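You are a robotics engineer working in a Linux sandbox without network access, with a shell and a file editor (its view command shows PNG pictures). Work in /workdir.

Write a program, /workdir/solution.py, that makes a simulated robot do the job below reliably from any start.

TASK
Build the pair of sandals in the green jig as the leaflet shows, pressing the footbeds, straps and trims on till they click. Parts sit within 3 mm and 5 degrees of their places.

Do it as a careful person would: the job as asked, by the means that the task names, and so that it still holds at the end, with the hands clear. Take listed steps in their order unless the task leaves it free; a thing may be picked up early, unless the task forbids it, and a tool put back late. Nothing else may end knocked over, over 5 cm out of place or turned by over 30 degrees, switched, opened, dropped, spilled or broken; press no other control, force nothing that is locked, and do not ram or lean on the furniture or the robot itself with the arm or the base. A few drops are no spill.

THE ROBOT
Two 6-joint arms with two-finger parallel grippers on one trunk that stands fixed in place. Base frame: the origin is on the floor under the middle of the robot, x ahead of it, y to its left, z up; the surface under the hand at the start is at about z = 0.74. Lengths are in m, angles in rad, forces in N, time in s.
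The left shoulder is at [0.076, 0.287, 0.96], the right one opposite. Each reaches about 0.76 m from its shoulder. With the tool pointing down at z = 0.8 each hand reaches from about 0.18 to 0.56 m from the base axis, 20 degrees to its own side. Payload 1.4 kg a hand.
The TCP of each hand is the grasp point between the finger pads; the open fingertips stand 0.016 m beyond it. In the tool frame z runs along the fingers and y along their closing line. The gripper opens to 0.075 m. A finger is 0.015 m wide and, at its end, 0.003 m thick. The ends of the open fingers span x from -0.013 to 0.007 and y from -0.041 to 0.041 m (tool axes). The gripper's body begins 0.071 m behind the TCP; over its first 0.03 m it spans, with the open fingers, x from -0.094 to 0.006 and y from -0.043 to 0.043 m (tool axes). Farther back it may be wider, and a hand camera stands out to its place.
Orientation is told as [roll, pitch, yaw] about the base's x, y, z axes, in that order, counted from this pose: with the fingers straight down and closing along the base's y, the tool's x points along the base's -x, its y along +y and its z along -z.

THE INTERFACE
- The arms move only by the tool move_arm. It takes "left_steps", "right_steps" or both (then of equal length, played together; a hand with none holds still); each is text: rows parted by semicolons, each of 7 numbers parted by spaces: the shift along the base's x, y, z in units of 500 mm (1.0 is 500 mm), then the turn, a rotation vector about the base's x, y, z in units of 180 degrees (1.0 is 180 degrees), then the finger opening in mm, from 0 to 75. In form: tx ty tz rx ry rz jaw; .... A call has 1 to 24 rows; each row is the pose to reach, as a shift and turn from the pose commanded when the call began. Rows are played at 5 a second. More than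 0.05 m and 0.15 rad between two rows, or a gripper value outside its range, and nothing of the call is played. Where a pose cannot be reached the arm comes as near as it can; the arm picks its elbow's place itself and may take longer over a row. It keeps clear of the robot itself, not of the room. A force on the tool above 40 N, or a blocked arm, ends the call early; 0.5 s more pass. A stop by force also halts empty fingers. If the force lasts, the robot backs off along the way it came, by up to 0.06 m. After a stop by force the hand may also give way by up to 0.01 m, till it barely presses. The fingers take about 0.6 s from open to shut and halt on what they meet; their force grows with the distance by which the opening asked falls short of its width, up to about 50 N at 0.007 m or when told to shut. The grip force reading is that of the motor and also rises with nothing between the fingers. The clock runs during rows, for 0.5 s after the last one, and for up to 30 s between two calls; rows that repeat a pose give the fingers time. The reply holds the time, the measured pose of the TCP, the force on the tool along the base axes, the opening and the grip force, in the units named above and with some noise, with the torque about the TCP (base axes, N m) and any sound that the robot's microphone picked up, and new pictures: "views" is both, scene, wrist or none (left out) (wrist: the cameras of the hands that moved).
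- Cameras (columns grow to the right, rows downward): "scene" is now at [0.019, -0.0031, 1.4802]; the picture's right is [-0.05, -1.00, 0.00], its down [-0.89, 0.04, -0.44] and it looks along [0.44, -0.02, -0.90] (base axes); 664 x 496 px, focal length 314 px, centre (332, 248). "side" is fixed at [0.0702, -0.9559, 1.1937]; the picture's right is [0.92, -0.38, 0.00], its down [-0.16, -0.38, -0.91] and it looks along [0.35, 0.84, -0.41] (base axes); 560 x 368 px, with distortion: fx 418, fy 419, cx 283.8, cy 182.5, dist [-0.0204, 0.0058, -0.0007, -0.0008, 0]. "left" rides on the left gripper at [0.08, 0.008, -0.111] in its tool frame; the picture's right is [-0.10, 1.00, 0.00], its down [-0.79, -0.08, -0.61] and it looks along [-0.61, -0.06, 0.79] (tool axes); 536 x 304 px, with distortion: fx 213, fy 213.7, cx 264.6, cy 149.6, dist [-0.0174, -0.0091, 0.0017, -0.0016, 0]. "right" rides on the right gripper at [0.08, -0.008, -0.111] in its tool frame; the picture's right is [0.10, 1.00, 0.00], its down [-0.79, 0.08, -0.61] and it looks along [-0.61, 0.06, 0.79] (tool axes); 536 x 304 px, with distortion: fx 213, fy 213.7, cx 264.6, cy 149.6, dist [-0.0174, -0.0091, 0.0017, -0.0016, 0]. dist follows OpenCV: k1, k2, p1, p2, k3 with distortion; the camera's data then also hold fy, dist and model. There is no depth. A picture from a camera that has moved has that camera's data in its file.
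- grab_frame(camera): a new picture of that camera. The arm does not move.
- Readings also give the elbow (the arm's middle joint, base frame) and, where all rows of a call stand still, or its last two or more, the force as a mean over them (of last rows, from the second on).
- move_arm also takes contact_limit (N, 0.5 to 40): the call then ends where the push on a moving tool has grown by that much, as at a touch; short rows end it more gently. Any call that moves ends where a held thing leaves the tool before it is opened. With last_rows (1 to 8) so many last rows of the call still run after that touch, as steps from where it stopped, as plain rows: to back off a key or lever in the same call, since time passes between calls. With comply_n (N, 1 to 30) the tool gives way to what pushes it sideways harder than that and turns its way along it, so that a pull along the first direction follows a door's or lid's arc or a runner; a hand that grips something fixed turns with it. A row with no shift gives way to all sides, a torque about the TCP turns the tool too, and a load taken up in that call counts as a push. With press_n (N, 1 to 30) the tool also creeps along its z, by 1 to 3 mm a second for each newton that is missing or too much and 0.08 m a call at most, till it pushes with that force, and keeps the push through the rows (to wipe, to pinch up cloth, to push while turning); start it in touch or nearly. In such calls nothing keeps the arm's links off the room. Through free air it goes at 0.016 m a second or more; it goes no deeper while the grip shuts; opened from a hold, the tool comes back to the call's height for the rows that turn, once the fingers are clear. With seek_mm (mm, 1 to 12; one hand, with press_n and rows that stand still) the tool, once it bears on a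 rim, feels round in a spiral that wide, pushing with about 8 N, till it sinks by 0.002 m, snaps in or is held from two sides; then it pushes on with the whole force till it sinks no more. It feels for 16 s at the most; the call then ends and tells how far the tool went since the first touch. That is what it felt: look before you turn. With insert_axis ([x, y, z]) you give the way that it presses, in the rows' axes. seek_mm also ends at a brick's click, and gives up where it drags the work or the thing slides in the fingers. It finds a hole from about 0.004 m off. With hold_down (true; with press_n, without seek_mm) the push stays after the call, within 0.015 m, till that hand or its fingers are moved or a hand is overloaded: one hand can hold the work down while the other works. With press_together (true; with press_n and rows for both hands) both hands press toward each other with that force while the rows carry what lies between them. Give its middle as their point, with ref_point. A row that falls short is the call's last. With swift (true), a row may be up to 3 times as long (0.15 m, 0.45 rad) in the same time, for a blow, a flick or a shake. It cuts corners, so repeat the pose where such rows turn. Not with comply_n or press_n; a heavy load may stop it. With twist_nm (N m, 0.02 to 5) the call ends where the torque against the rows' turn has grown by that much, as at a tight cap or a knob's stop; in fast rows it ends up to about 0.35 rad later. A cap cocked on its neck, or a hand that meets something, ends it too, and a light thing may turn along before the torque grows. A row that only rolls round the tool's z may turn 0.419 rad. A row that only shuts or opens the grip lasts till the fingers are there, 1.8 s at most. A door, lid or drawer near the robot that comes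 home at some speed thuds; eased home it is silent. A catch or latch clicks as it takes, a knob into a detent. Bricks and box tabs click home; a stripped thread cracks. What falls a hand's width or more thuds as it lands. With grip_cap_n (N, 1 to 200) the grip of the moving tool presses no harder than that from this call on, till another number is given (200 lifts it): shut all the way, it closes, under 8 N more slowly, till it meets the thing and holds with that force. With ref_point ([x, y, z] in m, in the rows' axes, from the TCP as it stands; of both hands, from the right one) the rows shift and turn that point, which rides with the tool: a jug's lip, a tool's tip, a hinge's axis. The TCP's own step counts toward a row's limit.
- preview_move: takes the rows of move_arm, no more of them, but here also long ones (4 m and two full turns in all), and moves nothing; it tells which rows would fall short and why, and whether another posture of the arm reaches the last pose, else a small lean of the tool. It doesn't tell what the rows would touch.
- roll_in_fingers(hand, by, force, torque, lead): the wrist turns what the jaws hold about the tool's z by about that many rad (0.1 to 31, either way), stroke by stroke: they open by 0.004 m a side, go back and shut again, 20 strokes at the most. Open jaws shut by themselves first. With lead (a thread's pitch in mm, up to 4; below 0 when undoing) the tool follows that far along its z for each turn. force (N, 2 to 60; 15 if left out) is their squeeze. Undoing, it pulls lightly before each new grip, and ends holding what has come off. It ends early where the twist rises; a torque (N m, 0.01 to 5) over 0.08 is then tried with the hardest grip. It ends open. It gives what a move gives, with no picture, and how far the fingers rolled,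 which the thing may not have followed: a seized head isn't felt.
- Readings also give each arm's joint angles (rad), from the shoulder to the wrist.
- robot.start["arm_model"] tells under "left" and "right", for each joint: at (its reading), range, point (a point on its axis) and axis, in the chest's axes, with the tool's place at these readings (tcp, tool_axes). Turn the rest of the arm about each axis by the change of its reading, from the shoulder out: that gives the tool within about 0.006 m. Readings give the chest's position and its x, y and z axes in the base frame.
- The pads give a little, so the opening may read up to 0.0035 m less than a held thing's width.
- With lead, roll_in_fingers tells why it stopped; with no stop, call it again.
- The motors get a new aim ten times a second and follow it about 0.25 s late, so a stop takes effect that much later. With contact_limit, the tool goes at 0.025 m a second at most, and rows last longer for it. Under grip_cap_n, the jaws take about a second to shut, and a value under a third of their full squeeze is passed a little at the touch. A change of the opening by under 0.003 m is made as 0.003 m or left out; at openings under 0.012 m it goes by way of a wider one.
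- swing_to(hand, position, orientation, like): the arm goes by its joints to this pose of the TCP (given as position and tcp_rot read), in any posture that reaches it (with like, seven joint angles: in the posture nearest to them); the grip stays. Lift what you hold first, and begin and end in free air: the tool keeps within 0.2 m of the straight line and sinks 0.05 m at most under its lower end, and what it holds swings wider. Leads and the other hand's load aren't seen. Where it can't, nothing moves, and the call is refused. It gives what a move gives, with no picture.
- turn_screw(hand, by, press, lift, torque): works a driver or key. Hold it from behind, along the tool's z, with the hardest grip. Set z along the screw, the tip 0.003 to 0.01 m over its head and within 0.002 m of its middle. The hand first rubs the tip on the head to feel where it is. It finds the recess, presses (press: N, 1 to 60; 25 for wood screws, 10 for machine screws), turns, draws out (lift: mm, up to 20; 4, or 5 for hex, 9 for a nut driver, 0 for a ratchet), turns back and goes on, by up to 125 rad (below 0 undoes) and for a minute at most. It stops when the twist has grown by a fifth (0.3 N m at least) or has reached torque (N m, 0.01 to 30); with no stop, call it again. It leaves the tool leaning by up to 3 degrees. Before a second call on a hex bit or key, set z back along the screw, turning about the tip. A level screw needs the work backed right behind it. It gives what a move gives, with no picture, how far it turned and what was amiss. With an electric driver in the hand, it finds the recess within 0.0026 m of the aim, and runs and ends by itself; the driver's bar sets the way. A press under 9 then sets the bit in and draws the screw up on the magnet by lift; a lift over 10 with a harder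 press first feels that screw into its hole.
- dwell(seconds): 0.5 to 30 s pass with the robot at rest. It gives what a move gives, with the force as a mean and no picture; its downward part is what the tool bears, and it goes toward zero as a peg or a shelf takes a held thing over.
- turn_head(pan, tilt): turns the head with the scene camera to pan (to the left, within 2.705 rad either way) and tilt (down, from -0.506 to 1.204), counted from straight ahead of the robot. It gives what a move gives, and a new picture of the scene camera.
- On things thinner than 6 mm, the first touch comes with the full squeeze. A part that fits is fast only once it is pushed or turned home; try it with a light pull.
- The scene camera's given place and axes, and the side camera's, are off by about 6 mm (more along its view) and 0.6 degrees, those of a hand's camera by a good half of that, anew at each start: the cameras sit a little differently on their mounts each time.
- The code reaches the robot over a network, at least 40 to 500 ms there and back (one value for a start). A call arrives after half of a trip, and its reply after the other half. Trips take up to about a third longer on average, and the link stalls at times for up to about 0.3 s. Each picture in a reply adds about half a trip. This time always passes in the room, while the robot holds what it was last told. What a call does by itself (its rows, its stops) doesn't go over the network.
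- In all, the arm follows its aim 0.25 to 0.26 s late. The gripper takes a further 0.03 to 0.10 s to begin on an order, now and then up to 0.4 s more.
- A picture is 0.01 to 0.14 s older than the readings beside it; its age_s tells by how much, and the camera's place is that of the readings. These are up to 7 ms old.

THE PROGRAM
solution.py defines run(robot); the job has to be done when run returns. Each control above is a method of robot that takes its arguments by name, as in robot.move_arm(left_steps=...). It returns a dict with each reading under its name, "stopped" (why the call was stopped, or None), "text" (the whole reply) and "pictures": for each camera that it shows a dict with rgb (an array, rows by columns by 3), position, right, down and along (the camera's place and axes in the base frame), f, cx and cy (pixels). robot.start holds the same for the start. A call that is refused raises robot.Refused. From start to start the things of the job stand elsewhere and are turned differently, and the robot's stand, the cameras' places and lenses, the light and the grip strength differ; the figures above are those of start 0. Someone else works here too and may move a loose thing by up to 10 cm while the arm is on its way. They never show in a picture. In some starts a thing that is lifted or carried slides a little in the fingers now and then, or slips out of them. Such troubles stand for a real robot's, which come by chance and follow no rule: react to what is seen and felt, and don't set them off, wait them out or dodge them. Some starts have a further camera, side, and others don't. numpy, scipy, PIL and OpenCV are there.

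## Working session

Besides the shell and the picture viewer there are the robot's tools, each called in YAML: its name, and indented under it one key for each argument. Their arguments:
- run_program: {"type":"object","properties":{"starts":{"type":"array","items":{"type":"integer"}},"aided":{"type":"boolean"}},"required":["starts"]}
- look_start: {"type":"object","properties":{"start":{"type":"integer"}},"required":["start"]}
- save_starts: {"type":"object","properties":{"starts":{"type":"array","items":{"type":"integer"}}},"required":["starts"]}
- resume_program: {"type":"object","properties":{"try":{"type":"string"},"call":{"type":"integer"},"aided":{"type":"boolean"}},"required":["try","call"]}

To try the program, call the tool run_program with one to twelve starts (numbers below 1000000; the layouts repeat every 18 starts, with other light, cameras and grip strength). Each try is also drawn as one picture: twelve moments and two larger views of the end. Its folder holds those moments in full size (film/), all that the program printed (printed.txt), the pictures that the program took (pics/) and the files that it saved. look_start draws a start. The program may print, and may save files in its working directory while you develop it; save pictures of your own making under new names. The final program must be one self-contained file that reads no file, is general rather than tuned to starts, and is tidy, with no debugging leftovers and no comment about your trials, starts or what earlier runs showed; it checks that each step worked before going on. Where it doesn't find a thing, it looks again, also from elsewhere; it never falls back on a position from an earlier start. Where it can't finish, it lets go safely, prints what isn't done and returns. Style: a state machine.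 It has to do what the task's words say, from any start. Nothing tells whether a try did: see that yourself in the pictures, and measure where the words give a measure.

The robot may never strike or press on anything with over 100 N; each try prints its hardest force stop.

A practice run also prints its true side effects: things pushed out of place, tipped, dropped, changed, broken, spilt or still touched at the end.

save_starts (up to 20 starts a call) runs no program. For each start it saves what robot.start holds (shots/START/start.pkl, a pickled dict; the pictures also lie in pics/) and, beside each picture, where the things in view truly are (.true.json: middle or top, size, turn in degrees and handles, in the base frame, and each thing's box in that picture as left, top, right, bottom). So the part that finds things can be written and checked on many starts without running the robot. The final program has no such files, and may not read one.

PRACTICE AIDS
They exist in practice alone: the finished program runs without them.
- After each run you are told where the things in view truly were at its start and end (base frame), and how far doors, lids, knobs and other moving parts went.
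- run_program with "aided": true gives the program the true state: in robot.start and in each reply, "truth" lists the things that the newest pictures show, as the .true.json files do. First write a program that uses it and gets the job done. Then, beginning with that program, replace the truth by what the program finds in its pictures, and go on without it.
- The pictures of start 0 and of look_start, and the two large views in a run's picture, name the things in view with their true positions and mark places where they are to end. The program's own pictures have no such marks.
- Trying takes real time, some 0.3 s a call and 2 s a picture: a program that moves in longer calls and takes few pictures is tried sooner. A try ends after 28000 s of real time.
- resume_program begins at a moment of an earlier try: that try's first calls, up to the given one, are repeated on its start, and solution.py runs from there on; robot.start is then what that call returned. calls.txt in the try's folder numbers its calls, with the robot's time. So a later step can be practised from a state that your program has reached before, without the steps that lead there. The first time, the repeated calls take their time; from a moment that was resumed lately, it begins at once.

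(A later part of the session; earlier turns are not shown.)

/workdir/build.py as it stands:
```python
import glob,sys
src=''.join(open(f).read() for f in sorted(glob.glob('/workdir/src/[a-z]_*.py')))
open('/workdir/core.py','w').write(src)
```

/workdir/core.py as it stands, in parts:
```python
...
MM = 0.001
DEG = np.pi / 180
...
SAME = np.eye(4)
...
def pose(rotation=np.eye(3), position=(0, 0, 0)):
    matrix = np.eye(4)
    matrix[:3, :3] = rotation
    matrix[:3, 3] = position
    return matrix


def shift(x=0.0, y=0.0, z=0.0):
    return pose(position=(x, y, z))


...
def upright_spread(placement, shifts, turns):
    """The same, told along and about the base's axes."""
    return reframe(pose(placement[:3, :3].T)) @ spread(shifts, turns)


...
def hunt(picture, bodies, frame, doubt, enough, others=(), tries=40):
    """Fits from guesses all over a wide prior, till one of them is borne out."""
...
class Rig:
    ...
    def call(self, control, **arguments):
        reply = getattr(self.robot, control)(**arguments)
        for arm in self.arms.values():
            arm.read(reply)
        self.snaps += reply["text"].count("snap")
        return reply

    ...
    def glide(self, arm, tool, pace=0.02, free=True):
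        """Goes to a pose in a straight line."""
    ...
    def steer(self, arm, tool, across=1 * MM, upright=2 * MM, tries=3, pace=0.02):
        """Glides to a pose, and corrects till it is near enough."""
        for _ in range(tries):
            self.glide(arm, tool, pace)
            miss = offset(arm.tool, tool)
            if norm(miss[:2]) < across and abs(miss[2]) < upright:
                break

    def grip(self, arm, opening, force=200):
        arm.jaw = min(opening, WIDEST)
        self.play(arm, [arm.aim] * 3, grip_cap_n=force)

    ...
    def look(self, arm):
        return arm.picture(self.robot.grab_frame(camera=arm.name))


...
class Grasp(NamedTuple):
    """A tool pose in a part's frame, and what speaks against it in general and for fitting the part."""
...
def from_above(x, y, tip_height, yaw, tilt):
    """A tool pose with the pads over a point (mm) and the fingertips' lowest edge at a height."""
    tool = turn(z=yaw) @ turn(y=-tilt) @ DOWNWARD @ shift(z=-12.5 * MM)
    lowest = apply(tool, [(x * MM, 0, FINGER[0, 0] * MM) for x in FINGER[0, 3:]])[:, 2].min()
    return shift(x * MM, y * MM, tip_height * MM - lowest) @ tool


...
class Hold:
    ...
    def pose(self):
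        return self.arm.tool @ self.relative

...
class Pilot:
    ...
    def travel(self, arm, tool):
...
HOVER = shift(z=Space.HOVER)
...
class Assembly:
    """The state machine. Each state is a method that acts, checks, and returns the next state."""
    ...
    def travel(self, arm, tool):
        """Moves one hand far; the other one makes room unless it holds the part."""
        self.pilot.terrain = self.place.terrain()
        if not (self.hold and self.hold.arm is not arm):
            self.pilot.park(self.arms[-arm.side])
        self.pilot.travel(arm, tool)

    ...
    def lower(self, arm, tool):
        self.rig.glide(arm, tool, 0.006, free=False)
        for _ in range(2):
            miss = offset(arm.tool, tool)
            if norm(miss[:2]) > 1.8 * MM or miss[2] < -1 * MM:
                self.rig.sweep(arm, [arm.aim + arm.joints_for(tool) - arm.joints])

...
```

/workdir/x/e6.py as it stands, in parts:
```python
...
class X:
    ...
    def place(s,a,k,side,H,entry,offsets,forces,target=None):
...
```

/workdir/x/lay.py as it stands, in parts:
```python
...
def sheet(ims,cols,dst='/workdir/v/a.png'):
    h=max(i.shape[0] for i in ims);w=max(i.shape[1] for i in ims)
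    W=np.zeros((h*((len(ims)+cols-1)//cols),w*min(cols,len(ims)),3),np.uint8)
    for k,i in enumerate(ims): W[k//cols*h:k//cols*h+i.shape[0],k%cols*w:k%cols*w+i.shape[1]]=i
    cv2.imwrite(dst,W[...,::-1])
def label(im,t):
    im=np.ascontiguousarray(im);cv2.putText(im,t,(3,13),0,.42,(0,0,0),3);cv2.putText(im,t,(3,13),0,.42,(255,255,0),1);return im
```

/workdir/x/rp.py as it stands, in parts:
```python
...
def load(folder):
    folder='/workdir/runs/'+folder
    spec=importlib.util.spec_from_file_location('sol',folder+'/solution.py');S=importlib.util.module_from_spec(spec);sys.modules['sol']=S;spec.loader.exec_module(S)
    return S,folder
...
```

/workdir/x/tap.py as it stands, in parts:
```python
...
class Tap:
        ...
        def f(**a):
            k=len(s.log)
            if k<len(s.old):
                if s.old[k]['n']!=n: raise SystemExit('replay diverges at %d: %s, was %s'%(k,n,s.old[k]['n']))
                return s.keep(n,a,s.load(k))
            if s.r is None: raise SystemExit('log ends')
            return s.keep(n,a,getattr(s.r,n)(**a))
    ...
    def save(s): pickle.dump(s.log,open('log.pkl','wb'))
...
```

run_program:
  starts: [3]
  aided: true

```text
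start 3: the program ran to its end; ended at 136 s after 43 calls; force stops 0; side effects: none; picture: runs/025_start3/film.png
truly, at the start (base frame, m): left outsole middle [0.447, 0.193, 0.757], turned -79.0 degrees; left cork platform middle [0.468, -0.3, 0.75], turned -90.0 degrees; right outsole middle [0.457, -0.181, 0.757], turned -88.0 degrees; right cork platform middle [0.52, 0.337, 0.75], turned -86.0 degrees; left footbed middle [0.567, 0.485, 0.745], turned -76.0 degrees; toe strap middle [0.269, 0.359, 0.752], turned -57.0 degrees; leather flower middle [0.353, 0.355, 0.745], turned 125.0 degrees; instep strap middle [0.295, 0.244, 0.769], turned -90.0 degrees; dress buckle middle [0.251, 0.257, 0.744], turned 88.0 degrees; ankle strap middle [0.262, 0.515, 0.751], turned -52.0 degrees; dome stud middle [0.278, 0.043, 0.746], turned -61.0 degrees; right footbed middle [0.567, -0.418, 0.745], turned -97.0 degrees; toe strap middle [0.269, -0.173, 0.752], turned -64.0 degrees; leather flower middle [0.313, -0.363, 0.745], turned 131.0 degrees; instep strap middle [0.375, -0.522, 0.753], turned 178.0 degrees; dress buckle middle [0.267, 0.148, 0.744], turned -23.0 degrees
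truly, at the end (base frame, m): left outsole middle [0.447, 0.193, 0.757], turned -79.0 degrees; left cork platform middle [0.468, -0.3, 0.75], turned -90.0 degrees; right outsole middle [0.457, -0.181, 0.757], turned -88.0 degrees; right cork platform middle [0.52, 0.337, 0.75], turned -86.0 degrees; left footbed middle [0.567, 0.485, 0.745], turned -76.0 degrees; toe strap middle [0.269, 0.359, 0.752], turned -57.0 degrees; leather flower middle [0.353, 0.355, 0.745], turned 125.0 degrees; instep strap middle [0.295, 0.244, 0.769], turned -90.0 degrees; dress buckle middle [0.251, 0.257, 0.744], turned 88.0 degrees; ankle strap middle [0.262, 0.515, 0.751], turned -52.0 degrees; dome stud middle [0.278, 0.043, 0.746], turned -61.0 degrees; right footbed middle [0.567, -0.418, 0.745], turned -97.0 degrees; toe strap middle [0.269, -0.173, 0.752], turned -64.0 degrees; leather flower middle [0.313, -0.363, 0.745], turned 131.0 degrees; instep strap middle [0.375, -0.522, 0.753], turned 178.0 degrees; dress buckle middle [0.267, 0.148, 0.744], turned -23.0 degrees
 [ 4. 36. 19.  9. -0. -1.] f [-3. -2.  6.] p [430.  20. 761.]
  peak [ -0. 116.  75.  13.   0.  -2.]
20 lag [ 4. 35. 21.  6. -1.  2.] f [-1. -2.  6.] p [430.  20. 761.]
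  peak [ -1. 152.  96.  15.  -1.   2.]
26 lag [ 2. 35. 23.  5.  1.  3.] f [2. 1. 8.] p [430.  20. 762.]
  peak [ -2. 189. 116.  17.   1.   4.]
32 lag [ -1.  38. 249.   1.   6.   4.] f [-2. -3. -1.] p [481.  64. 826.]
  peak [ -4. 216. 354.  14.   8.   5.]
36 lag [  1.  38. 254.  -5.   6.   5.] f [-4. -4.  0.] p [481.  64. 827.]
  peak [ -3. 240. 371.   7.   8.   7.]
40 lag [  1.  43. 249.   2.   4.   6.] f [ 0.  0. -1.] p [482.  64. 828.]
  peak [ -3. 269. 376.  11.   5.   8.]
44 lag [ -2.  34. 271. -14.   7.   3.] f [-2. -2. -0.] p [482.  66. 829.]
  peak [ -6. 283. 410.  -8.   8.   4.]
48 lag [ -1.  32. 273. -16.   5.   2.] f [-3. -2. -1.] p [482.  66. 829.]
-- 12 0.016
6 lag [-1. 35. 22.  2. -2. -2.] f [-1. -2.  5.] p [432.  22. 761.]
  peak [ -1. 122.  67.  17.   0.  -2.]
20 lag [-5. 37. 20.  4. -1. -2.] f [2. 3. 7.] p [432.  22. 762.]
  peak [ -3. 161.  85.  24.   0.  -2.]
26 lag [-0. 41. 12. 11. -4. -0.] f [1. 0. 6.] p [432.  21. 762.]
  peak [  1. 202.  95.  35.  -2.  -1.]
32 lag [ 1. 39. 15.  8. -6.  0.] f [-3. -1.  7.] p [432.  21. 761.]
  peak [  2. 225. 110.  34.  -5.   0.]
36 the right arm was stopped: stopped in row 10 (right hand): the arm was blocked (hand on something outside); the commanded pose is now the measured one
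stop lag [-1. 39. 16.  7. -4. -1.] f [1. 0. 2.] p [432.  21. 762.]
-- 28 0.012
6 lag [ 2. 45. 17. 43. 20.  1.] f [2. 2. 6.] p [503.  19. 759.]
  peak [  0. 136.  80. 128.  54.  -1.]
20 lag [-0. 43. 21. 39. 21. -1.] f [-2. -2.  5.] p [502.  19. 759.]
  peak [ -2. 175. 106. 161.  71.  -2.]
26 lag [ 3. 46. 16. 44. 21.  1.] f [2. 2. 6.] p [503.  19. 759.]
  peak [ -0. 219. 123. 202.  88.  -0.]
32 the right arm was stopped: stopped in row 14 (right hand): the arm was blocked (hand on something outside); the commanded pose is now the measured one
stop lag [ -2. 221. 117. 210.  91.   1.] f [-0. -1.  4.] p [503.  19. 759.]
-- 45 0.012
6 lag [ 0. 38. 28. 66. 30.  3.] f [0. 0. 6.] p [501.  20. 756.]
  peak [ -0. 133.  85. 231. 107.  -1.]
20 lag [-1. 39. 23. 74. 33.  2.] f [-2. -2.  6.] p [501.  20. 755.]
  peak [ -1. 175. 103. 307. 142.  -1.]
26 the right arm was stopped: stopped in row 14 (right hand): the arm was blocked (hand on something outside); the commanded pose is now the measured one
stop lag [ -2. 178.  95. 327. 156.   1.] f [-2. -1.  0.] p [503.  20. 758.]
```

```bash
cd /workdir && cat runs/025_start3/printed.txt | cut -c1-220
```

```text
-- 12 0.008
6 lag [ 4. 36. 19.  9. -0. -1.] f [-3. -2.  6.] p [430.  20. 761.]
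  peak [ -0. 116.  75.  13.   0.  -2.]
20 lag [ 4. 35. 21.  6. -1.  2.] f [-1. -2.  6.] p [430.  20. 761.]
  peak [ -1. 152.  96.  15.  -1.   2.]
26 lag [ 2. 35. 23.  5.  1.  3.] f [2. 1. 8.] p [430.  20. 762.]
  peak [ -2. 189. 116.  17.   1.   4.]
32 lag [ -1.  38. 249.   1.   6.   4.] f [-2. -3. -1.] p [481.  64. 826.]
  peak [ -4. 216. 354.  14.   8.   5.]
36 lag [  1.  38. 254.  -5.   6.   5.] f [-4. -4.  0.] p [481.  64. 827.]
  peak [ -3. 240. 371.   7.   8.   7.]
40 lag [  1.  43. 249.   2.   4.   6.] f [ 0.  0. -1.] p [482.  64. 828.]
  peak [ -3. 269. 376.  11.   5.   8.]
44 lag [ -2.  34. 271. -14.   7.   3.] f [-2. -2. -0.] p [482.  66. 829.]
  peak [ -6. 283. 410.  -8.   8.   4.]
48 lag [ -1.  32. 273. -16.   5.   2.] f [-3. -2. -1.] p [482.  66. 829.]
-- 12 0.016
6 lag [-1. 35. 22.  2. -2. -2.] f [-1. -2.  5.] p [432.  22. 761.]
  peak [ -1. 122.  67.  17.   0.  -2.]
20 lag [-5. 37. 20.  4. -1. -2.] f [2. 3. 7.] p [432.  22. 762.]
  peak [ -3. 161.  85.  24.   0.  -2.]
26 lag [-0. 41. 12. 11. -4. -0.] f [1. 0. 6.] p [432.  21. 762.]
  peak [  1. 202.  95.  35.  -2.  -1.]
32 lag [ 1. 39. 15.  8. -6.  0.] f [-3. -1.  7.] p [432.  21. 761.]
  peak [  2. 225. 110.  34.  -5.   0.]
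36 the right arm was stopped: stopped in row 10 (right hand): the arm was blocked (hand on something outside); the commanded pose is now the measured one
stop lag [-1. 39. 16.  7. -4. -1.] f [1. 0. 2.] p [432.  21. 762.]
-- 28 0.012
6 lag [ 2. 45. 17. 43. 20.  1.] f [2. 2. 6.] p [503.  19. 759.]
  peak [  0. 136.  80. 128.  54.  -1.]
20 lag [-0. 43. 21. 39. 21. -1.] f [-2. -2.  5.] p [502.  19. 759.]
  peak [ -2. 175. 106. 161.  71.  -2.]
26 lag [ 3. 46. 16. 44. 21.  1.] f [2. 2. 6.] p [503.  19. 759.]
  peak [ -0. 219. 123. 202.  88.  -0.]
32 the right arm was stopped: stopped in row 14 (right hand): the arm was blocked (hand on something outside); the commanded pose is now the measured one
stop lag [ -2. 221. 117. 210.  91.   1.] f [-0. -1.  4.] p [503.  19. 759.]
-- 45 0.012
6 lag [ 0. 38. 28. 66. 30.  3.] f [0. 0. 6.] p [501.  20. 756.]
  peak [ -0. 133.  85. 231. 107.  -1.]
20 lag [-1. 39. 23. 74. 33.  2.] f [-2. -2.  6.] p [501.  20. 755.]
  peak [ -1. 175. 103. 307. 142.  -1.]
26 the right arm was stopped: stopped in row 14 (right hand): the arm was blocked (hand on something outside); the commanded pose is now the measured one
stop lag [ -2. 178.  95. 327. 156.   1.] f [-2. -1.  0.] p [503.  20. 758.]
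```

```bash
cd /workdir && cat runs/025_start3/calls.txt | head -16; ls runs/025_start3
```

```text
1 4.0 s move_arm
2 5.9 s move_arm
3 8.7 s move_arm
4 11.8 s move_arm
5 13.2 s move_arm
6 17.2 s move_arm
7 22.7 s move_arm
8 26.4 s move_arm
9 30.7 s move_arm
10 34.9 s move_arm
11 39.1 s move_arm
12 43.8 s move_arm
13 48.3 s move_arm
14 53.3 s move_arm
15 58.3 s move_arm
16 63.7 s move_arm
calls.txt
film
film.png
pics
printed.txt
solution.py
```

```bash
cd /workdir && cat > x/pv.py <<'EOF'
# pv.py run cols scale call... : pictures from a run's log (the last picture at or before each call)
from lay import *
import sys
log=pickle.load(open('/workdir/runs/%s/log.pkl'%sys.argv[1],'rb'));z=float(sys.argv[3]);ims=[]
for k in map(int,sys.argv[4:]):
    while not log[k]['o'].get('pictures'): k-=1
    for c,p in log[k]['o']['pictures'].items():
        im=cv2.imdecode(p['rgb'],1)
        if c!='scene': im=im[::-1,::-1]
        ims.append(label(cv2.resize(im,None,fx=z,fy=z,interpolation=cv2.INTER_CUBIC),'%d %s'%(k,c)))
sheet(ims,int(sys.argv[2]))
EOF
cd x; awk '$1>=44 && $1<=82' ../runs/023_start7/trace.txt | cut -c1-140;  python3 pv.py 023_start7 3 1 47 50 56 62 65 70 354 356 360
```

```text
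  47  148s approach  cpu 2
  50  152s     fit take 0.96 580 [-0.1 -0.2  0.1 -4.3 -3.1  1.9]
  52  155s     lower [ 0.1  0.1 -0.3  2.1  0.1 -1.1]
  54  159s take  cpu 0
  55  159s     fit find_in_hand 0.33 569 [ -1.8  -0.8  -2.3 -22.5 164.1  16.6]
  58  164s !! inspect there is no way to go on with the outsole
  58  164s inspect  cpu 0
  58  164s recover  cpu 0
  60  168s search missing  cpu 3
  60  168s search missing  cpu 0
  60  168s choose outsole side 1 arm 1 at [554.4 101.7 757.5] tilt 29 cpu 0
  62  174s approach  cpu 2
  64  177s     fit take 0.90 561 [-1.2 -0.2 -0.2 -3.1 -1.4  0.1]
  66  179s     lower [-0.4 -0.1  0.1  0.4  0.  -2.5]
  68  184s take  cpu 0
  69  184s     fit find_in_hand 0.26 496 [   7.1    1.4    1.1   -6.4 -101.    43.4]
  72  189s !! inspect the outsole is not held as it should be
  72  189s inspect  cpu 0
  72  189s recover  cpu 0
  74  194s search missing  cpu 2
  74  194s search missing  cpu 0
  74  194s choose outsole side 1 arm 1 at [547.  103.2 757.5] tilt 20 cpu 0
  76  200s approach  cpu 1
  78  203s     fit take 0.95 580 [-0.4 -1.  -0.1 -3.2 -1.8 -1.6]
  80  205s     lower [ 0.4 -0.2 -0.5 -1.7 -7.6 -2.7]
  82  211s take  cpu 0
```

View /workdir/v/a.png

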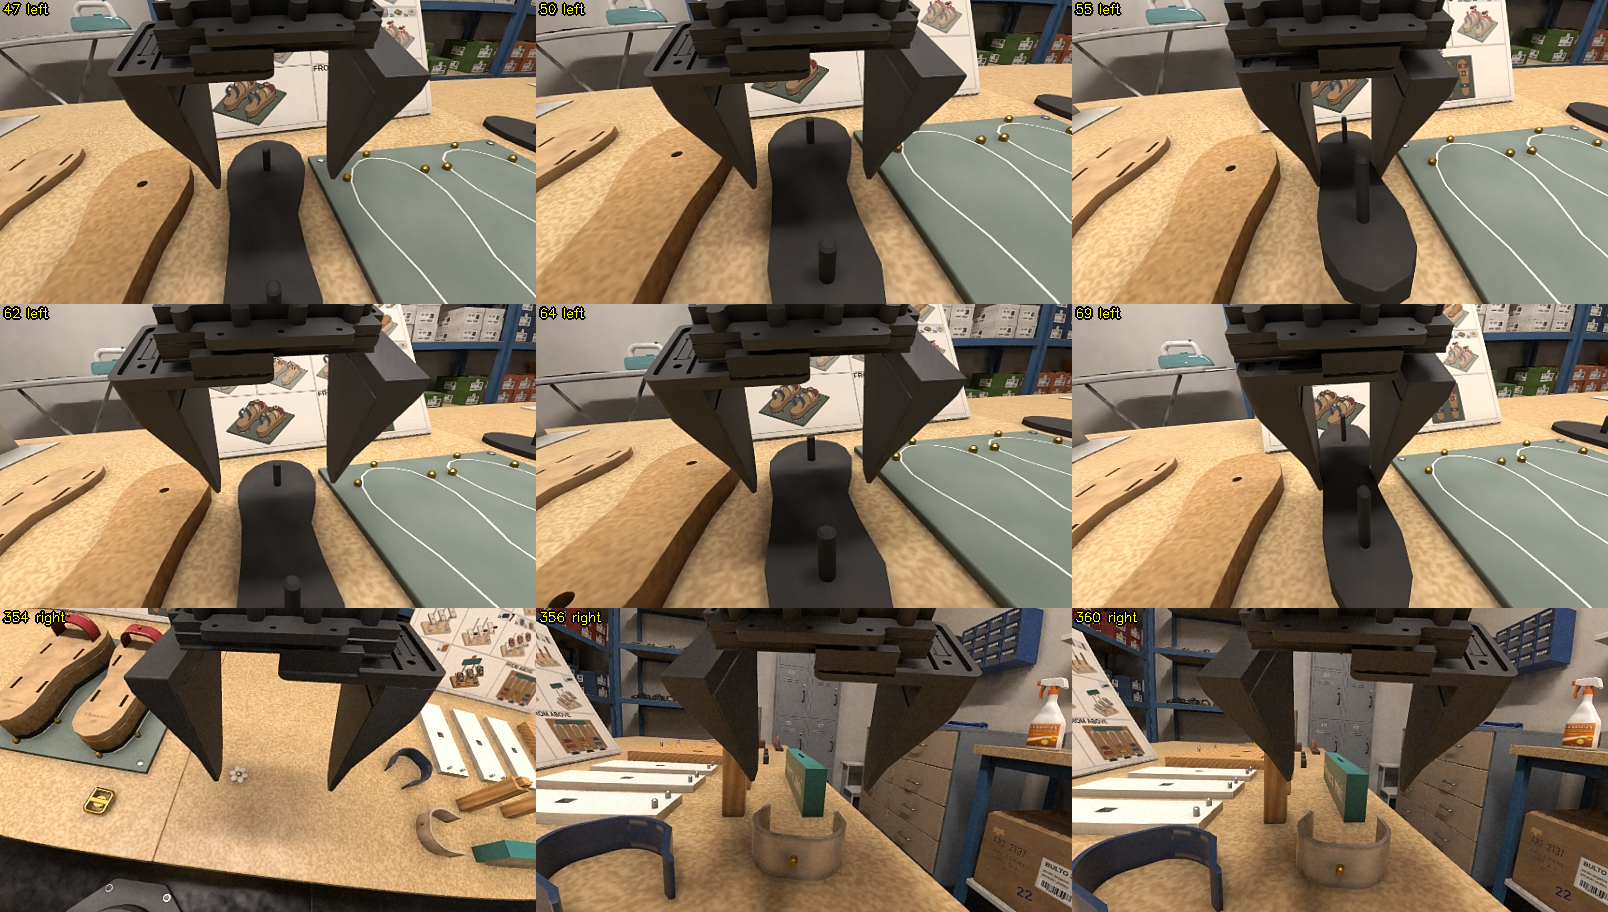

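```bash
cd /workdir && grep -n choose runs/023_start3/trace.txt | head -2; cat > x/e10.py <<'EOF'
REPLAY=('/workdir/runs/023_start3',39)
def run(robot):
    tap=Tap(robot,*REPLAY);job=Assembly(tap);rig=job.rig
    def truth(arm):
        o=tap.grab_frame(camera=arm.name)
        return ['c %s tilt %s yaw %s size %s'%(np.array(t['centre'])*1000,t['tilt'],t['yaw'],np.array(t['size'])*1000) for t in o['truth'] if t['name']=='left outsole'],len(tap.log)-1
    def choose():
        arm=job.arms[1];job.arm=arm
        tests=[('waist',-24,29,16),('waist',-14,29,10),('waist',-14,37,16),('waist',-14,37,24),('peg',0,20,10),('peg',0,20,25),('peg',0,20,200),('peg',-45,20,25),('peg',-90,10,25),('peg',-90,10,200)]
        for how,a,tilt,F in tests:
            part=[p for p in job.place.loose if p.identity==('outsole',1)][0]
            g=Grasp(from_above(a,4.3,.5,3*DEG,tilt*DEG),.056,.075) if how=='waist' else Grasp(from_above(49,0,14,a*DEG,tilt*DEG),.0076,.028)
            arm.jaw=g.opening;job.travel(arm,HOVER@part.pose@g.tool)
            P=rig.look(arm);f=hunt(P,[(part.shape,SAME)],part.pose,upright_spread(part.pose,(6,6,.1),(.1,.1,4)),.7,arm.fingers,10);part.pose=f.pose
            rig.steer(arm,shift(z=.025)@part.pose@g.tool,2*MM,4*MM);job.lower(arm,part.pose@g.tool);low=arm.tool
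            rig.grip(arm,0,F);w=arm.opening;rig.glide(arm,HOVER@arm.tool,.015)
            print(how,a,tilt,F,'sup %.2f'%f.support,'w %.1f %.1f'%(w*1000,arm.opening*1000),truth(arm))
            rig.glide(arm,shift(.0,.04,.03)@arm.tool,.04);rig.glide(arm,shift(z=.05)@low,.04);print('   moved',truth(arm))
            rig.glide(arm,low,.01,free=False);rig.grip(arm,g.opening);rig.glide(arm,HOVER@arm.tool,.015)
        return None
    job.choose=choose
    try: job.run()
    finally: tap.save()
EOF
diff <(sed -n '1,/development wrapper/p' runs/023_start3/solution.py | head -n -2) core.py | head; cat core.py x/tap.py x/e10.py > solution.py
```

```text
21:  37  134s choose outsole side 1 arm 1 at [455.  198.5 757.5] tilt 0 cpu 0
41:  57  164s choose outsole side -1 arm -1 at [ 468.6 -181.2  757.5] tilt 0 cpu 0
```

```bash
cd /workdir && ls && wc -l src/*.py && cat x/e10.py && cat mk.sh && cat x/tap.py
```

```text
ba1.pkl
ba2.pkl
build.py
core.py
ed.py
k1.py
k2.py
k3.py
k4.py
mk.sh
mont.py
pics
runs
shots
show.py
solution.py
src
start0
v
views.pkl
x
    92 src/a_geometry.py
    70 src/b_kinematics.py
   111 src/c_mesh.py
   151 src/d_parts.py
   269 src/e_vision.py
   187 src/f_finder.py
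   278 src/g_arm.py
   160 src/h_space.py
   209 src/i_plan.py
   191 src/j_world.py
   408 src/k_states.py
  2126 total
REPLAY=('/workdir/runs/023_start3',39)
def run(robot):
    tap=Tap(robot,*REPLAY);job=Assembly(tap);rig=job.rig
    def truth(arm):
        o=tap.grab_frame(camera=arm.name)
        return ['c %s tilt %s yaw %s size %s'%(np.array(t['centre'])*1000,t['tilt'],t['yaw'],np.array(t['size'])*1000) for t in o['truth'] if t['name']=='left outsole'],len(tap.log)-1
    def choose():
        arm=job.arms[1];job.arm=arm
        tests=[('waist',-24,29,16),('waist',-14,29,10),('waist',-14,37,16),('waist',-14,37,24),('peg',0,20,10),('peg',0,20,25),('peg',0,20,200),('peg',-45,20,25),('peg',-90,10,25),('peg',-90,10,200)]
        for how,a,tilt,F in tests:
            part=[p for p in job.place.loose if p.identity==('outsole',1)][0]
            g=Grasp(from_above(a,4.3,.5,3*DEG,tilt*DEG),.056,.075) if how=='waist' else Grasp(from_above(49,0,14,a*DEG,tilt*DEG),.0076,.028)
            arm.jaw=g.opening;job.travel(arm,HOVER@part.pose@g.tool)
            P=rig.look(arm);f=hunt(P,[(part.shape,SAME)],part.pose,upright_spread(part.pose,(6,6,.1),(.1,.1,4)),.7,arm.fingers,10);part.pose=f.pose
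            rig.steer(arm,shift(z=.025)@part.pose@g.tool,2*MM,4*MM);job.lower(arm,part.pose@g.tool);low=arm.tool
            rig.grip(arm,0,F);w=arm.opening;rig.glide(arm,HOVER@arm.tool,.015)
            print(how,a,tilt,F,'sup %.2f'%f.support,'w %.1f %.1f'%(w*1000,arm.opening*1000),truth(arm))
            rig.glide(arm,shift(.0,.04,.03)@arm.tool,.04);rig.glide(arm,shift(z=.05)@low,.04);print('   moved',truth(arm))
            rig.glide(arm,low,.01,free=False);rig.grip(arm,g.opening);rig.glide(arm,HOVER@arm.tool,.015)
        return None
    job.choose=choose
    try: job.run()
    finally: tap.save()
#!/bin/bash
# mk.sh ['extra python'] : development build of solution.py
cd /workdir; python3 build.py; (cat core.py x/tap.py; echo "$1") > solution.py; python3 -m pyflakes core.py 2>/dev/null; python3 -c "import solution"

# ---- development wrapper: logs every call, traces states, can replay a log
import pickle,time,os,traceback
np.set_printoptions(precision=1,suppress=True,linewidth=200)
class Tap:
    def __init__(s,robot,folder=None,upto=None):
        s.r=robot;s.Refused=getattr(robot,'Refused',ZeroDivisionError);s.folder=folder
        s.old=pickle.load(open(folder+'/log.pkl','rb'))[:None if upto is None else upto+1] if folder else []
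        s.log=[];s.start=s.keep('start',{},s.load(0) if folder else robot.start);s.clock=0
    def load(s,k):
        o=dict(s.old[k]['o'])
        o['pictures']={c:dict(p,rgb=cv2.imdecode(p['rgb'],1)) for c,p in o.get('pictures',{}).items()}
        return o
    def keep(s,n,a,o):
        q=dict(o);q['pictures']={c:dict(p,rgb=cv2.imencode('.png',np.asarray(p['rgb']))[1]) for c,p in (o.get('pictures') or {}).items()}
        s.log.append(dict(n=n,a=a,o=q));s.clock=o.get('clock',getattr(s,'clock',0));return o
    def __getattr__(s,n):
        def f(**a):
            k=len(s.log)
            if k<len(s.old):
                if s.old[k]['n']!=n: raise SystemExit('replay diverges at %d: %s, was %s'%(k,n,s.old[k]['n']))
                return s.keep(n,a,s.load(k))
            if s.r is None: raise SystemExit('log ends')
            return s.keep(n,a,getattr(s.r,n)(**a))
        return f
    def save(s): pickle.dump(s.log,open('log.pkl','wb'))
STATES='survey calibrate search choose approach take inspect rest hand_over align insert press release verify recover finish push nudge'.split()
def trace(job,tap,out):
    def say(*a): print('%4d %4.0fs'%(len(tap.log)-1,tap.clock),*a,file=out,flush=True)
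    job.say=say
    def wrap(name,f):
        def g():
            t=time.process_time()
            try: return f()
            except Trouble as e: say('!!',name,e);raise
            finally:
                x=''
                if name in('survey','calibrate','search') and job.place: x='missing '+' '.join(k for k,s in job.place.missing())
                if name=='choose' and job.part: x='%s side %d arm %d at %s tilt %.0f'%(job.part.kind,job.side,job.arm.side,job.part.centre*1000,np.degrees(np.arccos(np.clip(-(job.part.pose@job.grasp.tool)[2,2],-1,1))))
                if name=='inspect' and job.hold and job.step: x='%s w=%.1f'%(job.step.action,job.hold.arm.opening*1000)
                if name in('insert','press'): x='snaps %d'%(job.rig.snaps-job.snaps)
                say(name,x,'cpu %.0f'%(time.process_time()-t))
        return g
    for name in STATES:
        if hasattr(job,name): setattr(job,name,wrap(name,getattr(job,name)))
    def spy(obj,name,fmt):
        f=getattr(obj,name)
        def g(*a,**k):
            r=f(*a,**k);say('   ',name,fmt(r,*a));return r
        setattr(obj,name,g)
    spy(job,'measure',lambda r:r*1000)
    spy(job.rig,'bear_down',lambda r,arm,T,F,*a:'%s %s f %s'%(F,offset(T,arm.tool)*1000,arm.force))
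    spy(job,'lower',lambda r,arm,T:offset(T,arm.tool)*1000)
    global fit
    plain=fit
    def seen(pictures,bodies,frame,doubt,*a,**k):
        r=plain(pictures,bodies,frame,doubt,*a,**k);import sys;who=sys._getframe(1).f_code.co_name
        if who=='hunt': who='' if sys._getframe(1).f_lineno<hunt.__code__.co_firstlineno+10 else sys._getframe(2).f_code.co_name
        if who not in('','examine'):
            say('    fit',who,'%.2f %d'%(r.support,r.length),to_vector(invert(frame)@r.pose)*1000)
            if HOOK: HOOK(len(tap.log)-1,who,pictures[0],bodies,r,a[0] if a else ())
        return r
    fit=seen
HOOK=None;REPLAY=(None,None);STOP=None
def run(robot):
    tap=Tap(robot,*REPLAY);job=Assembly(tap);trace(job,tap,open('trace.txt','w'))
    if STOP:
        choose=job.choose;job.choose=lambda:job.finish if STOP(job) else choose()
    try: job.run()
    finally: tap.save()
```

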